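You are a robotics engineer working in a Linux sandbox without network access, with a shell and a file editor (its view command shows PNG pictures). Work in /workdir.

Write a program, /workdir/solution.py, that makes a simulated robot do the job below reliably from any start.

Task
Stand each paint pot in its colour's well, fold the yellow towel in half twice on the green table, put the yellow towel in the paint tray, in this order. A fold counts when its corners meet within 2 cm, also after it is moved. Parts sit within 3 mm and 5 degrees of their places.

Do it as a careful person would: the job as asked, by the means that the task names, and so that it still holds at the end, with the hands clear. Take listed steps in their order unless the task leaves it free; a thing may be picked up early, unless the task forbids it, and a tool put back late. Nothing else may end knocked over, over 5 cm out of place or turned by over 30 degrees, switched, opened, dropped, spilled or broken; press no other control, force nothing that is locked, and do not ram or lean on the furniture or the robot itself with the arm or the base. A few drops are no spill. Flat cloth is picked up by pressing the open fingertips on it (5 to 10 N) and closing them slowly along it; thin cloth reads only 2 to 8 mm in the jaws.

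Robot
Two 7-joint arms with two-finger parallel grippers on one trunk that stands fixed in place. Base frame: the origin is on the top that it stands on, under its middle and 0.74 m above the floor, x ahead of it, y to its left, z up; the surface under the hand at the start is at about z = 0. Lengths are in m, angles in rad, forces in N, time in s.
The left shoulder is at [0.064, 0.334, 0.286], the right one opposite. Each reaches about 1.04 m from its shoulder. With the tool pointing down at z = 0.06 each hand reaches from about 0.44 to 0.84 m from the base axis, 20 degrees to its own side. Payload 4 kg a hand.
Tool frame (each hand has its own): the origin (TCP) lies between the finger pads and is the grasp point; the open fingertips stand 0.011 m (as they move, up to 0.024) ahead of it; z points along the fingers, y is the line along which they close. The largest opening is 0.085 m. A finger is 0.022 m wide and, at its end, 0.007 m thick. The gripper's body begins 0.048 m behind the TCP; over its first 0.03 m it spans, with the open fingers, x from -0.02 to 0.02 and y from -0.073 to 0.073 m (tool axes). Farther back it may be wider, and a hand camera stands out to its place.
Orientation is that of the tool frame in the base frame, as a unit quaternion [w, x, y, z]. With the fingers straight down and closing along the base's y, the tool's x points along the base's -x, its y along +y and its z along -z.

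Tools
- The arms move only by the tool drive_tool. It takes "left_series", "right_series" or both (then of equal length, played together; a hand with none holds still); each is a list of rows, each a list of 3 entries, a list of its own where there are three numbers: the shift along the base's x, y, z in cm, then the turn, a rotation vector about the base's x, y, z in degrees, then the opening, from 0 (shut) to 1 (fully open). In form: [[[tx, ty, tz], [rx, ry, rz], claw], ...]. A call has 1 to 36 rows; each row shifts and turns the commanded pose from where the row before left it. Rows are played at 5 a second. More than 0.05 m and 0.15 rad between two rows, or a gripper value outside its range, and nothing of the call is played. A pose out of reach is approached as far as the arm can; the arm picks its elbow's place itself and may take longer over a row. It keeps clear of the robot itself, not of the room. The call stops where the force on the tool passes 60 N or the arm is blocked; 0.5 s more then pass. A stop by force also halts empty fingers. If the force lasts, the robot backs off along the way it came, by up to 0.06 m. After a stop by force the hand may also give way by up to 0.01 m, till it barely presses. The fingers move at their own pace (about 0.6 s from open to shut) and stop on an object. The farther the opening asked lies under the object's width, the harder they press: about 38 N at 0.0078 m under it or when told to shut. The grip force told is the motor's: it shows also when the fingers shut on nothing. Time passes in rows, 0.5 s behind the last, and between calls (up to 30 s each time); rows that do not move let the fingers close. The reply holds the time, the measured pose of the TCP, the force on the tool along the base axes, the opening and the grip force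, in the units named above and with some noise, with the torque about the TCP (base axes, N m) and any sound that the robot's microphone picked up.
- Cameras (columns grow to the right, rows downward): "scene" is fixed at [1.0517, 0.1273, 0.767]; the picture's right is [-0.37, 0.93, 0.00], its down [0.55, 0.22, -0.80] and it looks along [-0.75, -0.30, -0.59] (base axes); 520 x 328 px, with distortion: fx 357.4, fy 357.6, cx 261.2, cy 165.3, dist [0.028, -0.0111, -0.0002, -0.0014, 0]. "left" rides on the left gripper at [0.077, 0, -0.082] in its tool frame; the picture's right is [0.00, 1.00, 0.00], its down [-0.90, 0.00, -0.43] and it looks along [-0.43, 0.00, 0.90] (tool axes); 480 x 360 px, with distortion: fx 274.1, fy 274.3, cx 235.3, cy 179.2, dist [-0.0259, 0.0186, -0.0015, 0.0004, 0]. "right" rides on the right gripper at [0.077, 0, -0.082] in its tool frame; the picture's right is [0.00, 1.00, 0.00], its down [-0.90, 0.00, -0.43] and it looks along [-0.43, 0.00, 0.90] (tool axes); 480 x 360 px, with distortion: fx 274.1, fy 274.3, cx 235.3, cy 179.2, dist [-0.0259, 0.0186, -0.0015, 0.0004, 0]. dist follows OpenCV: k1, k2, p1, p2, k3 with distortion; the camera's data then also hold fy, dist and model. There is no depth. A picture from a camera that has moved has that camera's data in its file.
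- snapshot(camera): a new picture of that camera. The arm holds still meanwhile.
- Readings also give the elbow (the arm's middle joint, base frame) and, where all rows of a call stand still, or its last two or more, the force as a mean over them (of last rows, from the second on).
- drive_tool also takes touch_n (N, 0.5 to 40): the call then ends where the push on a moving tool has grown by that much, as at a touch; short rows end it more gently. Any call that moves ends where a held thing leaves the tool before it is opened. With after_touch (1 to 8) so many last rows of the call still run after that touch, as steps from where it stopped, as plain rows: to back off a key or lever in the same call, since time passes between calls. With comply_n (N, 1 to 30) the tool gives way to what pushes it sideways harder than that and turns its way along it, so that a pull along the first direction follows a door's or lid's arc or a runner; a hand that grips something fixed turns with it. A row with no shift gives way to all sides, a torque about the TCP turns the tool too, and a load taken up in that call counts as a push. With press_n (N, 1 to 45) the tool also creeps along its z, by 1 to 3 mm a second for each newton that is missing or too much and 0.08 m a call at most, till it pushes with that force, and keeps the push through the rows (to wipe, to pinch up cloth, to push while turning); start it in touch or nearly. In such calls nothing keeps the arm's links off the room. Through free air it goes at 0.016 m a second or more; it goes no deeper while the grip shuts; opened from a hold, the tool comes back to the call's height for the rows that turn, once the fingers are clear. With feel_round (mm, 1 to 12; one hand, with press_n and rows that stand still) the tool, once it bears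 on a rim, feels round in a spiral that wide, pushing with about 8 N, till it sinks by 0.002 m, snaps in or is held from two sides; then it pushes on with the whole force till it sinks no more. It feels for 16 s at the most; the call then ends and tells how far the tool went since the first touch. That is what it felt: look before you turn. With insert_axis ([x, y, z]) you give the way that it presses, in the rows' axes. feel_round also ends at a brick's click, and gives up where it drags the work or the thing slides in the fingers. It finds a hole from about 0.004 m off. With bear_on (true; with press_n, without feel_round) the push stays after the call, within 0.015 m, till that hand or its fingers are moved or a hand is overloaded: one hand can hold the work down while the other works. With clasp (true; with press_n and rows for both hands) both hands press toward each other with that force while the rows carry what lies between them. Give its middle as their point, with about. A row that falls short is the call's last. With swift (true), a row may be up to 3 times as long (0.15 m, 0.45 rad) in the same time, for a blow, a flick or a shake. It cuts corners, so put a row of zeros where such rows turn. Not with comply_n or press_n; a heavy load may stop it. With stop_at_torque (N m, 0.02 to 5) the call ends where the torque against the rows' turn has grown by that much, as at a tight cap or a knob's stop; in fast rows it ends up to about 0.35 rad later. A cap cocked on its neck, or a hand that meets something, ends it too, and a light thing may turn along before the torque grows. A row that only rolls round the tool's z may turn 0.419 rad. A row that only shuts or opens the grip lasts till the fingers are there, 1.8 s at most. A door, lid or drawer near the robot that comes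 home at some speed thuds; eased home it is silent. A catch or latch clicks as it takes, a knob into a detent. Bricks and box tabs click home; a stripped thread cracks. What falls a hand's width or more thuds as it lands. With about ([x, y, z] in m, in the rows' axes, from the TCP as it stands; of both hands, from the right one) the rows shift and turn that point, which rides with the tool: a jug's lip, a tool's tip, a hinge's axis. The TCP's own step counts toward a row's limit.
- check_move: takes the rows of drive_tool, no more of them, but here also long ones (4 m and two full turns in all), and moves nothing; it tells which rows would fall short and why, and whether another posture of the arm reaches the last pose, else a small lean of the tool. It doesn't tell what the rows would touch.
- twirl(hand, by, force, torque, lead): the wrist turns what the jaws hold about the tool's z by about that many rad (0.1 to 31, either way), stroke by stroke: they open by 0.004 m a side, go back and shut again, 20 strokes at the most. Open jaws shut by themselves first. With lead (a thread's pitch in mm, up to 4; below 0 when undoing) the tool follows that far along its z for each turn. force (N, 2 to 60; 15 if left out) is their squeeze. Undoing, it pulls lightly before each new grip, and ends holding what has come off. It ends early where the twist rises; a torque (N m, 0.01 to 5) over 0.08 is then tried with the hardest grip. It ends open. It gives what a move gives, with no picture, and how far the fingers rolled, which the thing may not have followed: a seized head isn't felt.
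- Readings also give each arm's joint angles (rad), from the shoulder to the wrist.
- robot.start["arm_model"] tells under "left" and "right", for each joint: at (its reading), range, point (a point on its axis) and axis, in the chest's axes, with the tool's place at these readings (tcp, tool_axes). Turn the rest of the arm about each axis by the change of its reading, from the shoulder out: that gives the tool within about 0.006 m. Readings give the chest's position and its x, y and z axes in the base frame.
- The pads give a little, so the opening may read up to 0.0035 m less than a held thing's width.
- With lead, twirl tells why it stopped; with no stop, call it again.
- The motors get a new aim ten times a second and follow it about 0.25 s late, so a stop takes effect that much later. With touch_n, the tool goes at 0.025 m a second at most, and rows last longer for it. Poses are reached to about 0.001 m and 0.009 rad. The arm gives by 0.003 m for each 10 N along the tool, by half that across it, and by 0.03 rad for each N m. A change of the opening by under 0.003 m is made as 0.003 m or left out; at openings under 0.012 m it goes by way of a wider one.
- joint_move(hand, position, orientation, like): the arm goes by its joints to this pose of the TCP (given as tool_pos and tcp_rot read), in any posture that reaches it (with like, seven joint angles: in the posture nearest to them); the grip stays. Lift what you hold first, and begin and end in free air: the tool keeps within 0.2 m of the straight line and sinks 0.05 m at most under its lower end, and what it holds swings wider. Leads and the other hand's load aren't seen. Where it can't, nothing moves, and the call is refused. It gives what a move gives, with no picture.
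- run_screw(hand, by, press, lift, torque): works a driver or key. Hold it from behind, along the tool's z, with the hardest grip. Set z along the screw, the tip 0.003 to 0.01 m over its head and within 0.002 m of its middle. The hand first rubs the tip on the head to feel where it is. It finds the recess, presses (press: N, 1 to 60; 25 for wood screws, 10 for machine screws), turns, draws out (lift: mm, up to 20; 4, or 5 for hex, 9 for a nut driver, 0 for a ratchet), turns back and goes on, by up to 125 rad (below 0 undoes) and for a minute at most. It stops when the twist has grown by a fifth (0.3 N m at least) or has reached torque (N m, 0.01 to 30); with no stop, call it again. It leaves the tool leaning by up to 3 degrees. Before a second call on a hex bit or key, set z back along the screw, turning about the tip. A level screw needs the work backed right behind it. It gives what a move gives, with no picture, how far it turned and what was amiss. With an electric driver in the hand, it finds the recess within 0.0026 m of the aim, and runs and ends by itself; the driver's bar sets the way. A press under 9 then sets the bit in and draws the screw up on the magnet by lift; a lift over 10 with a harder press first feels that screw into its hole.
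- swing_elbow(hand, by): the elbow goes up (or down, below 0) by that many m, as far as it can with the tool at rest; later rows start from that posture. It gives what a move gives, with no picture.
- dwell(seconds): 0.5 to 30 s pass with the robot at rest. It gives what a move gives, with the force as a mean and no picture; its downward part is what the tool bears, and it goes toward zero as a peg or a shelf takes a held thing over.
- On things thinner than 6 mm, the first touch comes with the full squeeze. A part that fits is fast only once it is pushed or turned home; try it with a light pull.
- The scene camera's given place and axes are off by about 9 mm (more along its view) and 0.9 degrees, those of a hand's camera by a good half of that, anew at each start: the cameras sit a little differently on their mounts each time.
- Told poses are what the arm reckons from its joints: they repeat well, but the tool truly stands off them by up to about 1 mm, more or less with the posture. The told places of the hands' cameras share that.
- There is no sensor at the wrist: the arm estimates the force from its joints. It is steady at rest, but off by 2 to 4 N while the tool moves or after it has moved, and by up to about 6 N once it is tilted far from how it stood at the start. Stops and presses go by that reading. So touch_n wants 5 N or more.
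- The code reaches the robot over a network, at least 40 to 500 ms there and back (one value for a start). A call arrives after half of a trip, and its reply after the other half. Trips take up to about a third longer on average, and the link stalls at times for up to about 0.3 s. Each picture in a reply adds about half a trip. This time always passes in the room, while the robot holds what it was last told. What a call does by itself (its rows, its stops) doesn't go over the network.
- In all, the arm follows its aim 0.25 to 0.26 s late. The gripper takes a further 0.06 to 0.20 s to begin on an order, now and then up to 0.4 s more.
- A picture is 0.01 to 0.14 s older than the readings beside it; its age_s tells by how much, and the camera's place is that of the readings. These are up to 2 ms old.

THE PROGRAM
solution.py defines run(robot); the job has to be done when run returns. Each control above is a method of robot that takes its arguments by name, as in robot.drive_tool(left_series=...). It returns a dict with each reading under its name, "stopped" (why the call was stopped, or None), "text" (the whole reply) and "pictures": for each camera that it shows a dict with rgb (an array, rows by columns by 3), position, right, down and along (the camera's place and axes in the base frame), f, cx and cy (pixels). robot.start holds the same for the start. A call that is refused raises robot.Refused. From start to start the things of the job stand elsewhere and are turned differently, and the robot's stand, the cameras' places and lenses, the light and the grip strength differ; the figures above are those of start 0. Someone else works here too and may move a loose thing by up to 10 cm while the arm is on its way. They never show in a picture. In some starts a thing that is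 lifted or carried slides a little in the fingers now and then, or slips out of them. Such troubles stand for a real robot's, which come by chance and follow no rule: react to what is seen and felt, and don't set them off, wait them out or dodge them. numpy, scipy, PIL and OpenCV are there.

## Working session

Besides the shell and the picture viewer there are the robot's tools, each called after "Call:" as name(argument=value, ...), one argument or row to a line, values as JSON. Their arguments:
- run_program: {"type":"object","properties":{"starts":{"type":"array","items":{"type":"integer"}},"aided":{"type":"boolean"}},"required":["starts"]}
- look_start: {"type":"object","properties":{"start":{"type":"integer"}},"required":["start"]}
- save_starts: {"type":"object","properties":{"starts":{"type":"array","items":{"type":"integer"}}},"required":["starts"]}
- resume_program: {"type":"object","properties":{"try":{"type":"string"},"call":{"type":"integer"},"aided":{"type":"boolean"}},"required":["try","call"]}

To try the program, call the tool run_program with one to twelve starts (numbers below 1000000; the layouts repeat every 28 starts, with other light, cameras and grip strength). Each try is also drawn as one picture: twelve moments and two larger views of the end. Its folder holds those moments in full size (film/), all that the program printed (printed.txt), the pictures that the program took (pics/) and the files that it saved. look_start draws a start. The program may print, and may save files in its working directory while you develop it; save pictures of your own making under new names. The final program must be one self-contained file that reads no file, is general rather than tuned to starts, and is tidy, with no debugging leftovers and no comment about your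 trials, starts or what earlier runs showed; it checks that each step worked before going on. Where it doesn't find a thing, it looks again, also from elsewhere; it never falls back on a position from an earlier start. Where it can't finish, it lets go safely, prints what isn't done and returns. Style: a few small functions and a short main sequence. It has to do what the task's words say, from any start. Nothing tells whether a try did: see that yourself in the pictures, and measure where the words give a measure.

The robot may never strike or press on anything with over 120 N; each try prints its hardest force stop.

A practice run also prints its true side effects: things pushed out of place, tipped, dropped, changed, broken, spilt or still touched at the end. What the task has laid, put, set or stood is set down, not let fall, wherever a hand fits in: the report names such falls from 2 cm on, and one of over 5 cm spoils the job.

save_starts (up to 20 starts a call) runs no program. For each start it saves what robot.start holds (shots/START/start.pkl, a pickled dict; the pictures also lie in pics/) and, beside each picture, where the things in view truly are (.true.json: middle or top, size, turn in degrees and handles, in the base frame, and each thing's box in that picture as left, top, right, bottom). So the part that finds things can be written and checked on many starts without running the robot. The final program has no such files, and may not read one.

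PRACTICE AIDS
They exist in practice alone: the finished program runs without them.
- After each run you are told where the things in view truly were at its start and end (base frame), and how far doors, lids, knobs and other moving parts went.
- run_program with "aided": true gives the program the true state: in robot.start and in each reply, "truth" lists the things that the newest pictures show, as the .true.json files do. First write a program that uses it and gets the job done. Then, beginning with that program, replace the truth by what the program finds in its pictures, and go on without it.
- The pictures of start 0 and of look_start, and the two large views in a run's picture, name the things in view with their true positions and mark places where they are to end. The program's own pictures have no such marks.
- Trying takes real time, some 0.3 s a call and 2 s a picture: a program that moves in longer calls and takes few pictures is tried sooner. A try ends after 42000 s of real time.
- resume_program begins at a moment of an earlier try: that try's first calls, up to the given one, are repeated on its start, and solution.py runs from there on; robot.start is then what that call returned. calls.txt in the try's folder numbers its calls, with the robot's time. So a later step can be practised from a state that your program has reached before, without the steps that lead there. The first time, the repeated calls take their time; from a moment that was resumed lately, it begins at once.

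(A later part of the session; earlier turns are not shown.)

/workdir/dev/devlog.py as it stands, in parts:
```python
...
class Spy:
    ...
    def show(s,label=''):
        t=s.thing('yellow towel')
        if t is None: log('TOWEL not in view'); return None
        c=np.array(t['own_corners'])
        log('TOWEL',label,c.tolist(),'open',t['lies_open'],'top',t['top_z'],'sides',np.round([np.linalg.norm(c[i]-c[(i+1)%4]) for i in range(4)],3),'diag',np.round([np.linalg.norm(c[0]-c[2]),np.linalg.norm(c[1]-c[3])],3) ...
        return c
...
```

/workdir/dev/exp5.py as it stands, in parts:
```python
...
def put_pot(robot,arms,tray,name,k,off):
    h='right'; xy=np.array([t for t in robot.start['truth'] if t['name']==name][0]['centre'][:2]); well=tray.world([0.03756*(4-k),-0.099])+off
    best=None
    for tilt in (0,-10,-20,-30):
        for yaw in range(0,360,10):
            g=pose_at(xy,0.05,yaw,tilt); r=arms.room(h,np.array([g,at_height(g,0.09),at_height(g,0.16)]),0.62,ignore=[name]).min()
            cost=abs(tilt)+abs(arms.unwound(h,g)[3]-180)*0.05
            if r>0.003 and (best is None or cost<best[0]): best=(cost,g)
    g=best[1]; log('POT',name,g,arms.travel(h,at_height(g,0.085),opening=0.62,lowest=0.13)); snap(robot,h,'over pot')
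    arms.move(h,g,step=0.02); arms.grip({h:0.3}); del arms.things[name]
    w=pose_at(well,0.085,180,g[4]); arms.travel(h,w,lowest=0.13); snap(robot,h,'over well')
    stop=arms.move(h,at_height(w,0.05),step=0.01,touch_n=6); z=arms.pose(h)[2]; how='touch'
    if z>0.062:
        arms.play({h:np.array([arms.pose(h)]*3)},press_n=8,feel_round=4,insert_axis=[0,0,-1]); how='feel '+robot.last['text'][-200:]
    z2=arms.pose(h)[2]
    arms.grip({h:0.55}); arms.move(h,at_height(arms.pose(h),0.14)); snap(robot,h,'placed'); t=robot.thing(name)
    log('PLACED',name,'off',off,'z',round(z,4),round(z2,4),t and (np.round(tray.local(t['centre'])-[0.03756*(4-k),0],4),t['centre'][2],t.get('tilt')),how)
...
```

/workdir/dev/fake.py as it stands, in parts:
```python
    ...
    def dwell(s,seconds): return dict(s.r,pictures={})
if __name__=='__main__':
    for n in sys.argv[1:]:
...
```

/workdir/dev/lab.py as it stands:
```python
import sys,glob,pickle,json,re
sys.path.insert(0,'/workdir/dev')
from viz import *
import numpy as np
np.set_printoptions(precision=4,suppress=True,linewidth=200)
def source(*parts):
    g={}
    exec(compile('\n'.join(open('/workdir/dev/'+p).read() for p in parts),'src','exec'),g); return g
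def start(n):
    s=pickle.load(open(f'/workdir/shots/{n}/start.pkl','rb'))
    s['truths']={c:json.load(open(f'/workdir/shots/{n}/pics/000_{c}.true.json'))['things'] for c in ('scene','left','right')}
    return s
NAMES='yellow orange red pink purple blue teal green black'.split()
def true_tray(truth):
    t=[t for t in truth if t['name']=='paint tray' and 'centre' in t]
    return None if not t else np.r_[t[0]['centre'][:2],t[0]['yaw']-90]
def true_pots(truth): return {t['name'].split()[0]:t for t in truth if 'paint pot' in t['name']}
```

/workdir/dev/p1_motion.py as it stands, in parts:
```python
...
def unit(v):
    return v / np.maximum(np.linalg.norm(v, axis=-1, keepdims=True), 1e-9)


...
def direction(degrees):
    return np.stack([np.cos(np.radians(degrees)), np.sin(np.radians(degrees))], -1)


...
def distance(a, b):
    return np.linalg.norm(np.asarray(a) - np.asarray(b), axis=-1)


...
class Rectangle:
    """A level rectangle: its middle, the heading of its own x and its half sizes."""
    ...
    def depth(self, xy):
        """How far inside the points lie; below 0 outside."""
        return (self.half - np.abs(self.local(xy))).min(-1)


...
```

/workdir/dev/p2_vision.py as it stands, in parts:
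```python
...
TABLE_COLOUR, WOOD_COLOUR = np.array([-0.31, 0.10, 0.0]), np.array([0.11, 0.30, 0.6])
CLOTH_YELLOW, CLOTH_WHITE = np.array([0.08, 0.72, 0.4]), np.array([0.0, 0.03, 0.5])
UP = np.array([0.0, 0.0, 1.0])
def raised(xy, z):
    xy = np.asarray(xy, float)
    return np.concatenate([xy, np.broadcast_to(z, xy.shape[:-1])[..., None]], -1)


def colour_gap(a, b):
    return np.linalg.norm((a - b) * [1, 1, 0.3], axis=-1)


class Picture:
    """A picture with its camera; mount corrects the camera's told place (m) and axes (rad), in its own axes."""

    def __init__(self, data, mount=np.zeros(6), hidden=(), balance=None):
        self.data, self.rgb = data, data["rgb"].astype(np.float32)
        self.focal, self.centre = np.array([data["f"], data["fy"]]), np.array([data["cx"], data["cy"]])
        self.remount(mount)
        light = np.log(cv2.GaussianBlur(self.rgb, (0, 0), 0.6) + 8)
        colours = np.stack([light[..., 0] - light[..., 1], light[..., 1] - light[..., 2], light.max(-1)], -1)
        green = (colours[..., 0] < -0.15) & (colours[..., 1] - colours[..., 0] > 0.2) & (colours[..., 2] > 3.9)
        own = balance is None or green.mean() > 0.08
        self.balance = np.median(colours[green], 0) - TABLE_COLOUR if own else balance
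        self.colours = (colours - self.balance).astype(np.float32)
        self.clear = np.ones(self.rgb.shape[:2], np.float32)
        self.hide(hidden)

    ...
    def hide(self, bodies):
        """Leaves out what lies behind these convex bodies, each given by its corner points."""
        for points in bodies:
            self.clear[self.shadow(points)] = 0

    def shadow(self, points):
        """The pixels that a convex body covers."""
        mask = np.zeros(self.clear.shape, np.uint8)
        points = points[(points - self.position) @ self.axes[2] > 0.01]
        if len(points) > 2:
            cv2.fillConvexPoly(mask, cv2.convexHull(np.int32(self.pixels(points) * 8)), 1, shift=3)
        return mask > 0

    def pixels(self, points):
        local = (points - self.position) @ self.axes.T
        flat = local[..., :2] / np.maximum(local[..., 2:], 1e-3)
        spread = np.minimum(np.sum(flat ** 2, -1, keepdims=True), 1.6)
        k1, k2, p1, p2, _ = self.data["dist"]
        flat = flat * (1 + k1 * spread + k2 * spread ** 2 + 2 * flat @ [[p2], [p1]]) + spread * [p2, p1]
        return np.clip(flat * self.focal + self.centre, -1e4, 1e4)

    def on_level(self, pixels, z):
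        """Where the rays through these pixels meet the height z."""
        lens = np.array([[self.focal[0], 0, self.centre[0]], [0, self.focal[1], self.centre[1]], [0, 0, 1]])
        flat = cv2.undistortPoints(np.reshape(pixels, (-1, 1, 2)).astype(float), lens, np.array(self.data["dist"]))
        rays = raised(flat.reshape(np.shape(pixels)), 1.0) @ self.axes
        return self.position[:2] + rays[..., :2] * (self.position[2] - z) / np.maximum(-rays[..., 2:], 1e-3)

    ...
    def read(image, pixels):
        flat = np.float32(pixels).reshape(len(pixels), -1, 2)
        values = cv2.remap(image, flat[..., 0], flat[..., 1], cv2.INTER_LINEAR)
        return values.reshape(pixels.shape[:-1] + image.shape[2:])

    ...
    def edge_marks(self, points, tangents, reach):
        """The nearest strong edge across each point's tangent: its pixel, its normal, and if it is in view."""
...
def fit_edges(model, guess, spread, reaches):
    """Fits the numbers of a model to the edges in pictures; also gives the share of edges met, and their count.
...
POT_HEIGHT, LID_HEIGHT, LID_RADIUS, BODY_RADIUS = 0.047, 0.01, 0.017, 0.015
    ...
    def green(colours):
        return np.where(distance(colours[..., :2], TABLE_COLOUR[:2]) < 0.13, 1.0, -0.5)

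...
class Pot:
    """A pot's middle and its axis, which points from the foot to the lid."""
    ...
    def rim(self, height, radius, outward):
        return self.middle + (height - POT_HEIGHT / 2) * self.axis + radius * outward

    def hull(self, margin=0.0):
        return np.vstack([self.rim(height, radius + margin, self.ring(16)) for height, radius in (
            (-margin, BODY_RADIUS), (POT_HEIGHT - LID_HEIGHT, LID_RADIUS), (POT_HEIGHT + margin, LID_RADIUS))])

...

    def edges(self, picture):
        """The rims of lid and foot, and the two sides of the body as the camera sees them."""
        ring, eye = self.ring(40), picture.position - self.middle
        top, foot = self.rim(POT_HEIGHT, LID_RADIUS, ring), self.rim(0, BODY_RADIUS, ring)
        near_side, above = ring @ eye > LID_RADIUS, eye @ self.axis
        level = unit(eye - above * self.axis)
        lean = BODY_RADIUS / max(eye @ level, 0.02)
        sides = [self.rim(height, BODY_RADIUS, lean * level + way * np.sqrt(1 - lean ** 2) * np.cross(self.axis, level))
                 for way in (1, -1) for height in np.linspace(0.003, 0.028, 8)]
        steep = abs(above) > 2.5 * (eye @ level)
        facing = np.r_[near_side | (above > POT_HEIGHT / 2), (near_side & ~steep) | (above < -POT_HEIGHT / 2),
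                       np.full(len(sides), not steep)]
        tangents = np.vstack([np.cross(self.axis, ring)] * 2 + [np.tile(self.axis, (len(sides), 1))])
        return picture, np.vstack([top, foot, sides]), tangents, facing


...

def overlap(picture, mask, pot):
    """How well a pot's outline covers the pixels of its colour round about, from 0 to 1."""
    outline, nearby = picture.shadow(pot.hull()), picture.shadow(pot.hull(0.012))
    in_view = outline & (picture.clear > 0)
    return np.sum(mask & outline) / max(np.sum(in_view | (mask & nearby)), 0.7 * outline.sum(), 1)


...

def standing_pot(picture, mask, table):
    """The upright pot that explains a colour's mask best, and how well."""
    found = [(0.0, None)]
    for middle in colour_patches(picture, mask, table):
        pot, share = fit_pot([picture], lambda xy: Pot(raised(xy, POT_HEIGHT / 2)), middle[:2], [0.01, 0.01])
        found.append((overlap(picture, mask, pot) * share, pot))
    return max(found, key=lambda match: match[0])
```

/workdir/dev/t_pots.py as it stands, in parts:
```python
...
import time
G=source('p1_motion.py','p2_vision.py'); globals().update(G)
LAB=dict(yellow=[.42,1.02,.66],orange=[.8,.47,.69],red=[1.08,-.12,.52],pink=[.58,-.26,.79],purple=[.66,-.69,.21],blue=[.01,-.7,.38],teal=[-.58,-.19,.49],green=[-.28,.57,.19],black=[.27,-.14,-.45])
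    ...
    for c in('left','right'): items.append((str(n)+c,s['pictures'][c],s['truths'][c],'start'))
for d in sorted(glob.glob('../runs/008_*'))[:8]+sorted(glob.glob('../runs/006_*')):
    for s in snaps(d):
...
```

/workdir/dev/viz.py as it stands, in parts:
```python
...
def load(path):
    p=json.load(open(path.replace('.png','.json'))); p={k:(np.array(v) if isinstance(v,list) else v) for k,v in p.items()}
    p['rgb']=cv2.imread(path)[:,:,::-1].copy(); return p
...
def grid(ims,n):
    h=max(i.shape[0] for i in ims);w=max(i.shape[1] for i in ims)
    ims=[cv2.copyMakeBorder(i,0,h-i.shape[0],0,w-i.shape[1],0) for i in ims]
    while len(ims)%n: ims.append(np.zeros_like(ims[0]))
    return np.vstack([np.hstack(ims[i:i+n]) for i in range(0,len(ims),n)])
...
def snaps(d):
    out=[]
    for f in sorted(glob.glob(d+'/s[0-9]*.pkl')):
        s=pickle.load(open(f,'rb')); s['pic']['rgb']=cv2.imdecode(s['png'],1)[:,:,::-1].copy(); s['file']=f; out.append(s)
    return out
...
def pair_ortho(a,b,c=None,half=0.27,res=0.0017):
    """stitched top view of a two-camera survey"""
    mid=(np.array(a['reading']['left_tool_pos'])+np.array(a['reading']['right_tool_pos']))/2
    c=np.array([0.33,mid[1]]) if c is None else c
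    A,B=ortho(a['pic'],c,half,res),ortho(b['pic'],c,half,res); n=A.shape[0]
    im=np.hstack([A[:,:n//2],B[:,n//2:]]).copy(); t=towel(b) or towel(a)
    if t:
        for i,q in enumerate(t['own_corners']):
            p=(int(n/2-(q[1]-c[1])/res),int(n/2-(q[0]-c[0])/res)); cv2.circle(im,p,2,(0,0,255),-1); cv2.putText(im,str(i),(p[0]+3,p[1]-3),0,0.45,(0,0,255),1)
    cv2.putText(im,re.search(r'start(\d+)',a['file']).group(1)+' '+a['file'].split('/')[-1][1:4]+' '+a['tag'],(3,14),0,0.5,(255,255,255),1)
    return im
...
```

View /workdir/viz/pots1.png

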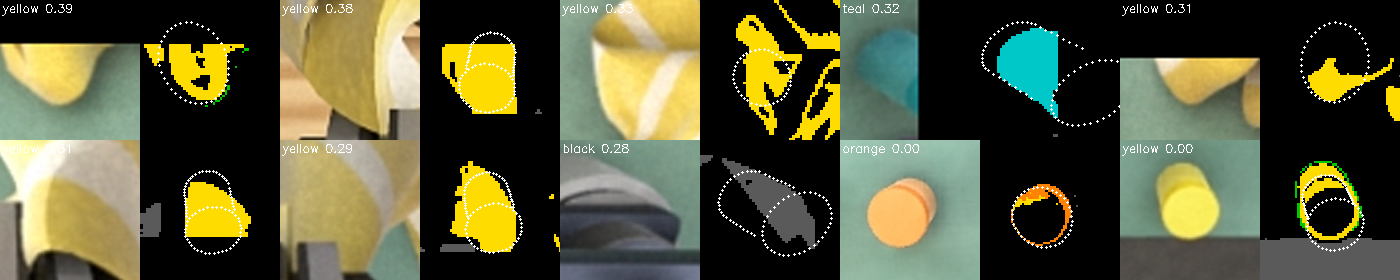

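```bash
cd /workdir; python3 - <<'E'
s=open('dev/p2_vision.py').read()
a=s.index("    def edges(self, picture):"); b=s.index("def overlap(")
s=s[:a]+'''    def edges(self, picture, hidden_below=-1.0):
        """The rims of lid and foot, and the two sides of lid and body as the camera sees them."""
        ring, eye = self.ring(36), picture.position - self.middle
        above, level = eye @ self.axis, np.cross(np.cross(self.axis, eye), self.axis)
        side_on, lean = abs(above) < 2.5 * np.linalg.norm(level), BODY_RADIUS / max(np.linalg.norm(level), 0.02)
        near_side = (ring @ eye > LID_RADIUS) & side_on
        grazed = [lean * unit(level) + way * np.sqrt(1 - lean ** 2) * np.cross(self.axis, unit(level)) for way in (1, -1)]
        sides = [self.rim(height, BODY_RADIUS if height < 0.035 else LID_RADIUS, outward)
                 for outward in grazed for height in (*np.linspace(0.003, 0.027, 7), 0.04, 0.042, 0.044)]
        points = np.vstack([self.rim(POT_HEIGHT, LID_RADIUS, ring), self.rim(POT_HEIGHT - LID_HEIGHT, LID_RADIUS, ring),
                            self.rim(0, BODY_RADIUS, ring), sides])
        facing = np.r_[near_side | (above > POT_HEIGHT / 2), near_side, near_side | (above < -POT_HEIGHT / 2),
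                       np.full(len(sides), side_on)]
        tangents = np.vstack([np.cross(self.axis, ring)] * 3 + [np.tile(self.axis, (len(sides), 1))])
        return picture, points, tangents, facing & (points[:, 2] > hidden_below)


def pot_masks(picture, palette):
    """For each pot the pixels of its colour: all of them, and those that wood or towel explain less well."""
    shades = [palette, palette * [0.6, 0.6, 1], palette * [0.62, 0.62, 1] - [0.03, 0, 0.5], palette - [0, 0, 0.6]]

    def gaps_to(colours):
        return np.array([colour_gap(picture.colours, np.float32(colour)) for colour in colours])

    gaps = np.min([gaps_to(shade) for shade in shades], 0)
    ground = gaps_to([TABLE_COLOUR, TABLE_COLOUR - [0, 0, 0.6], CLOTH_WHITE]).min(0)
    loose = (gaps == gaps.min(0)) & (gaps < np.minimum(ground, 0.4)) & (picture.clear > 0)
    strict = loose & (gaps < gaps_to([WOOD_COLOUR, WOOD_COLOUR - [0, 0, 0.5], CLOTH_YELLOW]).min(0) - 0.03)
    return np.stack([loose, strict], 1)


'''+s[b:]
a=s.index("def overlap(")
s=s[:a]+'''def overlap(picture, masks, pot):
    """How well a pot's outline covers the pixels of its colour round about, from 0 to 1."""
    outline, nearby = picture.shadow(pot.hull()), picture.shadow(pot.hull(0.012))
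    in_view = outline & (picture.clear > 0)
    return max(np.sum(mask & outline) / max(np.sum(in_view | (mask & nearby)), 0.7 * outline.sum(), 1)
               for mask in masks)


def colour_patches(picture, masks, table):
    """Middles of the patches in the masks that lie on the table and are about as large as a pot."""
    patches = []
    for mask in masks:
        solid = cv2.morphologyEx(cv2.morphologyEx(np.uint8(mask), cv2.MORPH_CLOSE, None), cv2.MORPH_OPEN, None)
        _, _, stats, centres = cv2.connectedComponentsWithStats(solid)
        middles = raised(picture.on_level(centres, POT_HEIGHT / 2), POT_HEIGHT / 2)
        sizes = stats[:, cv2.CC_STAT_AREA] * (distance(middles, picture.position) / picture.focal[0]) ** 2
        patches += [middle for middle in middles[(sizes > 0.0005) & (sizes < 0.004) & (table.depth(middles) > 0)]
                    if all(distance(middle, known) > 0.006 for known in patches)]
    return patches


def fit_pot(views, make, guess, spread, play=0.008, hidden_below=-1.0):
    """Fits make(numbers), a pot, to pictures with their masks; gives a score from 0 to 1 and the pot."""
    scale = views[0][0].focal[0] / distance(make(np.array(guess)).middle, views[0][0].position)
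    numbers, share, count = fit_edges(lambda values: [make(values).edges(view[0], hidden_below) for view in views],
                                      guess, np.array(spread), np.maximum(np.array([play, 0.003, 0.001]) * scale, 2))
    return share * (count > 15) * np.mean([overlap(*view, make(numbers)) for view in views]), make(numbers)


def best_of(matches):
    return max([(0.0, None), *matches], key=lambda match: match[0])


def standing_pot(picture, masks, table):
    return best_of(fit_pot([(picture, masks)], lambda xy: Pot(raised(xy, POT_HEIGHT / 2)), middle[:2], [0.01] * 2)
                   for middle in colour_patches(picture, masks, table))


def fallen_pot(views, middle):
    """The pot near middle, in whichever way it lies, that two views show."""
    def turned_from(axis):
        start = Pot(middle, axis)
        return lambda numbers: Pot(middle + numbers[:3], axis + numbers[3:] @ start.ring(4)[:2])

    return best_of(fit_pot(views, turned_from(axis), np.zeros(5), [0.008] * 3 + [0.3] * 2)
                   for axis in [UP, -UP, *raised(direction(np.arange(0, 360, 30)), 0)])
'''
s=s.replace('''        own = balance is None or green.mean() > 0.08
        self.balance = np.median(colours[green], 0) - TABLE_COLOUR if own else balance
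''','''        self.balance = np.median(colours[green], 0) - TABLE_COLOUR if green.mean() > 0.05 else np.array(balance)
''').replace("hidden=(), balance=None):","hidden=(), balance=(0, 0, 5)):")
s=s.replace('''def colour_gap(a, b):
    return np.linalg.norm((a - b) * [1, 1, 0.3], axis=-1)
''','''def colour_gap(a, b):
    return np.sqrt((a - b) ** 2 @ np.float32([1, 1, 0.09]))
''')
open('dev/p2_vision.py','w').write(s)
E
cat > dev/t_lying.py <<'E'
from lab import *
import time
G=source('p1_motion.py','p2_vision.py'); globals().update(G)
LAB=dict(yellow=[.42,1.02,.66],orange=[.8,.47,.69],red=[1.08,-.12,.52],pink=[.58,-.26,.79],purple=[.66,-.69,.21],blue=[.01,-.7,.38],teal=[-.58,-.19,.49],green=[-.28,.57,.19],black=[.27,-.14,-.45])
pal=np.array([LAB[k] for k in NAMES])+TABLE_COLOUR
def one(f):
    s=pickle.load(open(f,'rb')); s['pic']['rgb']=cv2.imdecode(s['png'],1)[:,:,::-1].copy(); return s
def draw(pic,pot,txt,half=0.04,n=300):
    c=pic.pixels(pot.middle); w=half*274/distance(pot.middle,pic.position); k=n/2/w; M=np.array([[k,0,n/2-c[0]*k],[0,k,n/2-c[1]*k]])
    a=cv2.warpAffine(pic.data['rgb'][:,:,::-1],M,(n,n),flags=cv2.INTER_CUBIC).copy(); _,Pt,_,F=pot.edges(pic)
    for uv in pic.pixels(Pt[F]): cv2.circle(a,tuple(np.int32(((uv-c)*k+n/2)*8)),10,(255,255,255),-1,cv2.LINE_AA,3)
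    cv2.putText(a,txt,(2,14),0,0.5,(255,255,255)); return a
if __name__=='__main__':
  ims=[]
  for f in '008_start323/s028_right 009_start155/s037_right 012_start1/s064_right 012_start52/s051_left 013_start24/s042_left'.split():
    s=one('../runs/'+f+'.pkl'); pic=Picture(s['pic']); t0=time.time(); M=pot_masks(pic,pal); t1=time.time()
    for name,t in true_pots(s['truth']).items():
        if t['tilt']>30:
            k=NAMES.index(name); c=colour_patches(pic,M[k],Rectangle(t['centre'][:2],0,[0.04,0.04])); print(f,name,t,c)
            if not c: continue
            q,pot=fallen_pot([(pic,M[k])],raised(pic.on_level(pic.pixels(c[0]),t['centre'][2]),t['centre'][2])); q2,p2=standing_pot(pic,M[k],Rectangle(t['centre'][:2],0,[0.04,0.04]))
            print(round(q,2),pot.middle,pot.axis,'standing',round(q2,2),t1-t0,time.time()-t1); ims.append(draw(pic,pot,'%s %.2f'%(name,q)))
  R=[]
  for d in sorted(glob.glob('../runs/008_*'))[:12]:
    for s in [s for s in snaps(d) if s['tag']=='over well'][:4]:
        r=s['reading']; pic=Picture(s['pic']); P=true_pots(s['truth']); held=[(n,t) for n,t in P.items() if t['centre'][2]>0.04]
        if not held: continue
        name,t=held[0]; k=NAMES.index(name); M=pot_masks(pic,pal)
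        w,x,y,z=r['right_tcp_rot']; A=Rotation.from_quat([x,y,z,w]).as_matrix(); h=r['right_finger_gap']/2
        pic.hide([np.array([[x,sg*y,z] for x in(-.012,.012) for y in(h-.0005,h+.012) for z in(-.03,.025)])@A.T+r['right_tool_pos'] for sg in(1,-1)])
        res=[fit_pot([(pic,M[k])],lambda v:Pot(np.array(t['centre'])+v[:3],UP+np.r_[v[3:],0]),np.r_[a,b,0,0,0],[0.005]*3+[0.1]*2) for a in(-.004,.004) for b in (-.004,.004)]
        q,pot=best_of(res); _,Pt,Tn,F=pot.edges(pic); px,nr,ok=pic.edge_marks(Pt,Tn,4); e=np.sum((px-pic.pixels(Pt))*nr,-1); e[~(ok&F)]=np.nan
        R.append([np.nanmedian(e[a:b]) for a,b in((0,36),(36,72),(72,108),(108,115),(115,118),(118,125))]); print(d[-8:],name,round(q,2),(pot.middle-t['centre']).round(4),pot.axis.round(3),np.round(R[-1],1))
        if len(ims)<20: ims.append(draw(pic,pot,'%s %.2f'%(name,q)))
  print(np.nanmedian(R,0)); cv2.imwrite('../viz/lying.png',grid(ims,5))
E
cd dev; time python3 t_lying.py 2>&1 | grep -v Warn | tail -70 | cut -c1-330
```

```text
  R.append([np.nanmedian(e[a:b]) for a,b in((0,36),(36,72),(72,108),(108,115),(115,118),(118,125))]); print(d[-8:],name,round(q,2),(pot.middle-t['centre']).round(4),pot.axis.round(3),np.round(R[-1],1))
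008_start323/s028_right orange {'name': 'orange paint pot', 'centre': [0.458, -0.292, 0.017], 'size': [0.034, 0.034, 0.047], 'yaw': 107.0, 'tilt': 89, 'foot_top_z': [-0.007, 0.04]} [array([ 0.4668, -0.2931,  0.0235])]
0.64 [ 0.4567 -0.2969  0.0109] [0.9451 0.3227 0.0509] standing 0.21 0.08018994331359863 2.737792730331421
009_start155/s037_right yellow {'name': 'yellow paint pot', 'centre': [0.354, -0.442, 0.017], 'size': [0.034, 0.034, 0.047], 'yaw': 81.0, 'tilt': 89, 'foot_top_z': [-0.004, 0.037]} [array([ 0.3515, -0.4411,  0.0235])]
0.82 [ 0.3502 -0.4453  0.0127] [ 0.9857 -0.1587  0.0565] standing 0.3 0.07874774932861328 3.6239242553710938
012_start1/s064_right orange {'name': 'orange paint pot', 'centre': [0.226, -0.588, 0.017], 'size': [0.034, 0.034, 0.047], 'yaw': 135.0, 'tilt': 89, 'foot_top_z': [-0.006, 0.039]} [array([ 0.2237, -0.5734,  0.0235]), array([ 0.2389, -0.5582,  0.0235]), array([ 0.2087, -0.5901,  0.0235])]
0.76 [ 0.217  -0.5846  0.0015] [-0.7043 -0.7088  0.041 ] standing 0.3 0.06878209114074707 4.357374668121338
012_start52/s051_left black {'name': 'black paint pot', 'centre': [0.288, -0.177, 0.017], 'size': [0.034, 0.034, 0.047], 'yaw': -166.0, 'tilt': 89, 'foot_top_z': [-0.005, 0.038]} [array([ 0.2926, -0.1632,  0.0235])]
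0.71 [ 0.2877 -0.1735 -0.0013] [ 0.1436 -0.9887  0.0424] standing 0.38 0.07011842727661133 3.616645574569702
013_start24/s042_left red {'name': 'red paint pot', 'centre': [0.219, -0.218, 0.017], 'size': [0.034, 0.034, 0.047], 'yaw': 165.0, 'tilt': 89, 'foot_top_z': [-0.007, 0.04]} [array([ 0.2193, -0.2221,  0.0235])]
0.81 [ 0.2149 -0.2273  0.0105] [-0.2926 -0.9545  0.0576] standing 0.34 0.07333588600158691 3.6246798038482666
start127 yellow 0.5 [0.0044 0.0028 0.0069] [0.008 0.025 1.   ] [-0.3  0.1  0.1  3.3  nan -1.1]
start127 red 0.52 [0.0141 0.0024 0.0146] [0.063 0.02  0.998] [-0.   1.4 -0.1 -0.1  nan -0.9]
start127 orange 0.33 [0.0111 0.003  0.0069] [-0.043  0.01   0.999] [-0.2  1.1 -2.6  0.2  nan  0.1]
start127 blue 0.56 [0.0052 0.0034 0.0067] [0.    0.005 1.   ] [-0.5  0.   0.2  1.9  nan -1.7]
_start15 yellow 0.52 [0.0025 0.0034 0.0011] [-0.012 -0.003  1.   ] [-0.   0.   0.1  1.9  nan -2.4]
_start15 red 0.62 [0.0078 0.0015 0.0054] [-0.117 -0.019  0.993] [ 0.1 -0.3  0.  -0.2  nan -2. ]
_start15 blue 0.66 [0.0073 0.002  0.0063] [ 0.124 -0.01   0.992] [-0.1  1.5  0.   0.4  nan  0.1]
start155 yellow 0.49 [ 0.0095 -0.0015  0.0093] [0.022 0.013 1.   ] [-0.2  3.3 -0.  -0.3  nan  1. ]
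start155 red 0.57 [ 0.0007 -0.0004  0.0024] [ 0.134 -0.007  0.991] [-0.   2.9  0.3  0.3  nan -2.2]
start155 orange 0.33 [ 0.0013 -0.0003  0.0047] [-0.04   0.024  0.999] [ 0.3  nan -0.2  2.2  nan -0.7]
Traceback (most recent call last):
  File "/workdir/dev/t_lying.py", line 32, in <module>
    q,pot=best_of(res); _,Pt,Tn,F=pot.edges(pic); px,nr,ok=pic.edge_marks(Pt,Tn,4); e=np.sum((px-pic.pixels(Pt))*nr,-1); e[~(ok&F)]=np.nan
                                  ^^^^^^^^^
AttributeError: 'NoneType' object has no attribute 'edges'
real	0m27.057s
user	0m26.188s
sys	0m0.438s
```

View /workdir/viz/lying.png

```text
The path /workdir/viz/lying.png does not exist. Please provide a valid path.
```

```bash
cd /workdir/dev; sed -i 's/q,pot=best_of(res); _,Pt/q,pot=max(res,key=lambda a:a[0]); _,Pt/; s/\[:12\]:/[:12:2]:/' t_lying.py; python3 t_lying.py 2>&1 | grep -v Warn | tail -24 | cut -c1-200
```

```text
start127 yellow 0.5 [0.0044 0.0028 0.0069] [0.008 0.025 1.   ] [-0.3  0.1  0.1  3.3  nan -1.1]
start127 red 0.52 [0.0141 0.0024 0.0146] [0.063 0.02  0.998] [-0.   1.4 -0.1 -0.1  nan -0.9]
start127 orange 0.33 [0.0111 0.003  0.0069] [-0.043  0.01   0.999] [-0.2  1.1 -2.6  0.2  nan  0.1]
start127 blue 0.56 [0.0052 0.0034 0.0067] [0.    0.005 1.   ] [-0.5  0.   0.2  1.9  nan -1.7]
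start155 yellow 0.49 [ 0.0095 -0.0015  0.0093] [0.022 0.013 1.   ] [-0.2  3.3 -0.  -0.3  nan  1. ]
start155 red 0.57 [ 0.0007 -0.0004  0.0024] [ 0.134 -0.007  0.991] [-0.   2.9  0.3  0.3  nan -2.2]
start155 orange 0.33 [ 0.0013 -0.0003  0.0047] [-0.04   0.024  0.999] [ 0.3  nan -0.2  2.2  nan -0.7]
start155 orange 0.0 [-0.004 -0.004  0.   ] [0. 0. 1.] [nan nan nan nan nan nan]
start211 yellow 0.55 [-0.003  -0.0034 -0.0008] [0.008 0.    1.   ] [ 0.1  0.1  0.1  2.2  nan -2.3]
start211 red 0.57 [ 0.0022 -0.0033  0.0093] [0.049 0.007 0.999] [-0.3  0.1  0.  -0.1  nan -0.3]
start211 orange 0.38 [ 0.0019 -0.0038  0.0038] [-0.043 -0.002  0.999] [-0.2  0.7 -2.3 -0.1  nan  0.4]
start211 blue 0.59 [-0.002  -0.0027 -0.0007] [-0.001 -0.046  0.999] [-0.8  0.1  0.1 -0.1  nan -1.1]
start267 yellow 0.55 [ 0.0045 -0.0011  0.0087] [-0.001 -0.009  1.   ] [-0.1  0.2  0.1  1.9  nan -3. ]
start267 red 0.52 [ 0.0117 -0.0015  0.016 ] [0.089 0.048 0.995] [-0.   1.7 -0.   2.1  nan  1. ]
start267 orange 0.32 [ 0.0119 -0.0012  0.009 ] [-0.059 -0.01   0.998] [-0.3  0.9  0.2 -0.1  nan  0.6]
start267 blue 0.63 [ 0.0102 -0.0011  0.0142] [0.126 0.    0.992] [-0.   1.  -0.1  0.2  nan -0.9]
start323 yellow 0.51 [ 0.0018 -0.0042 -0.0038] [-0.011 -0.003  1.   ] [-0.1  0.1  0.1  1.8 -3.3 -2.4]
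start323 red 0.55 [ 0.0016 -0.0035 -0.0043] [-0.012  0.023  1.   ] [-0.4  0.  -0.1  1.4  nan -2.3]
start323 blue 0.6 [ 0.0028 -0.004  -0.0039] [-0.021  0.024  0.999] [-0.5 -0.4  0.1  1.9  nan -1. ]
_start71 yellow 0.54 [ 0.0015 -0.0004 -0.0069] [-0.009  0.01   1.   ] [ 0.1  0.1  0.   2.8  nan -2.4]
_start71 red 0.57 [ 0.0075 -0.002  -0.0009] [-0.134  0.06   0.989] [ 0.1 -0.3 -0.   1.8  nan  0.3]
_start71 orange 0.27 [ 0.0059 -0.001  -0.0007] [-0.012  0.012  1.   ] [-0.2  0.9 -1.8  0.   nan  0. ]
_start71 blue 0.63 [ 0.0012 -0.0007 -0.0067] [-0.018  0.006  1.   ] [-0.4  0.1  0.   1.2  nan -2.1]
[-0.178   0.1233  0.0046  1.2987 -3.3324 -0.968 ]
```

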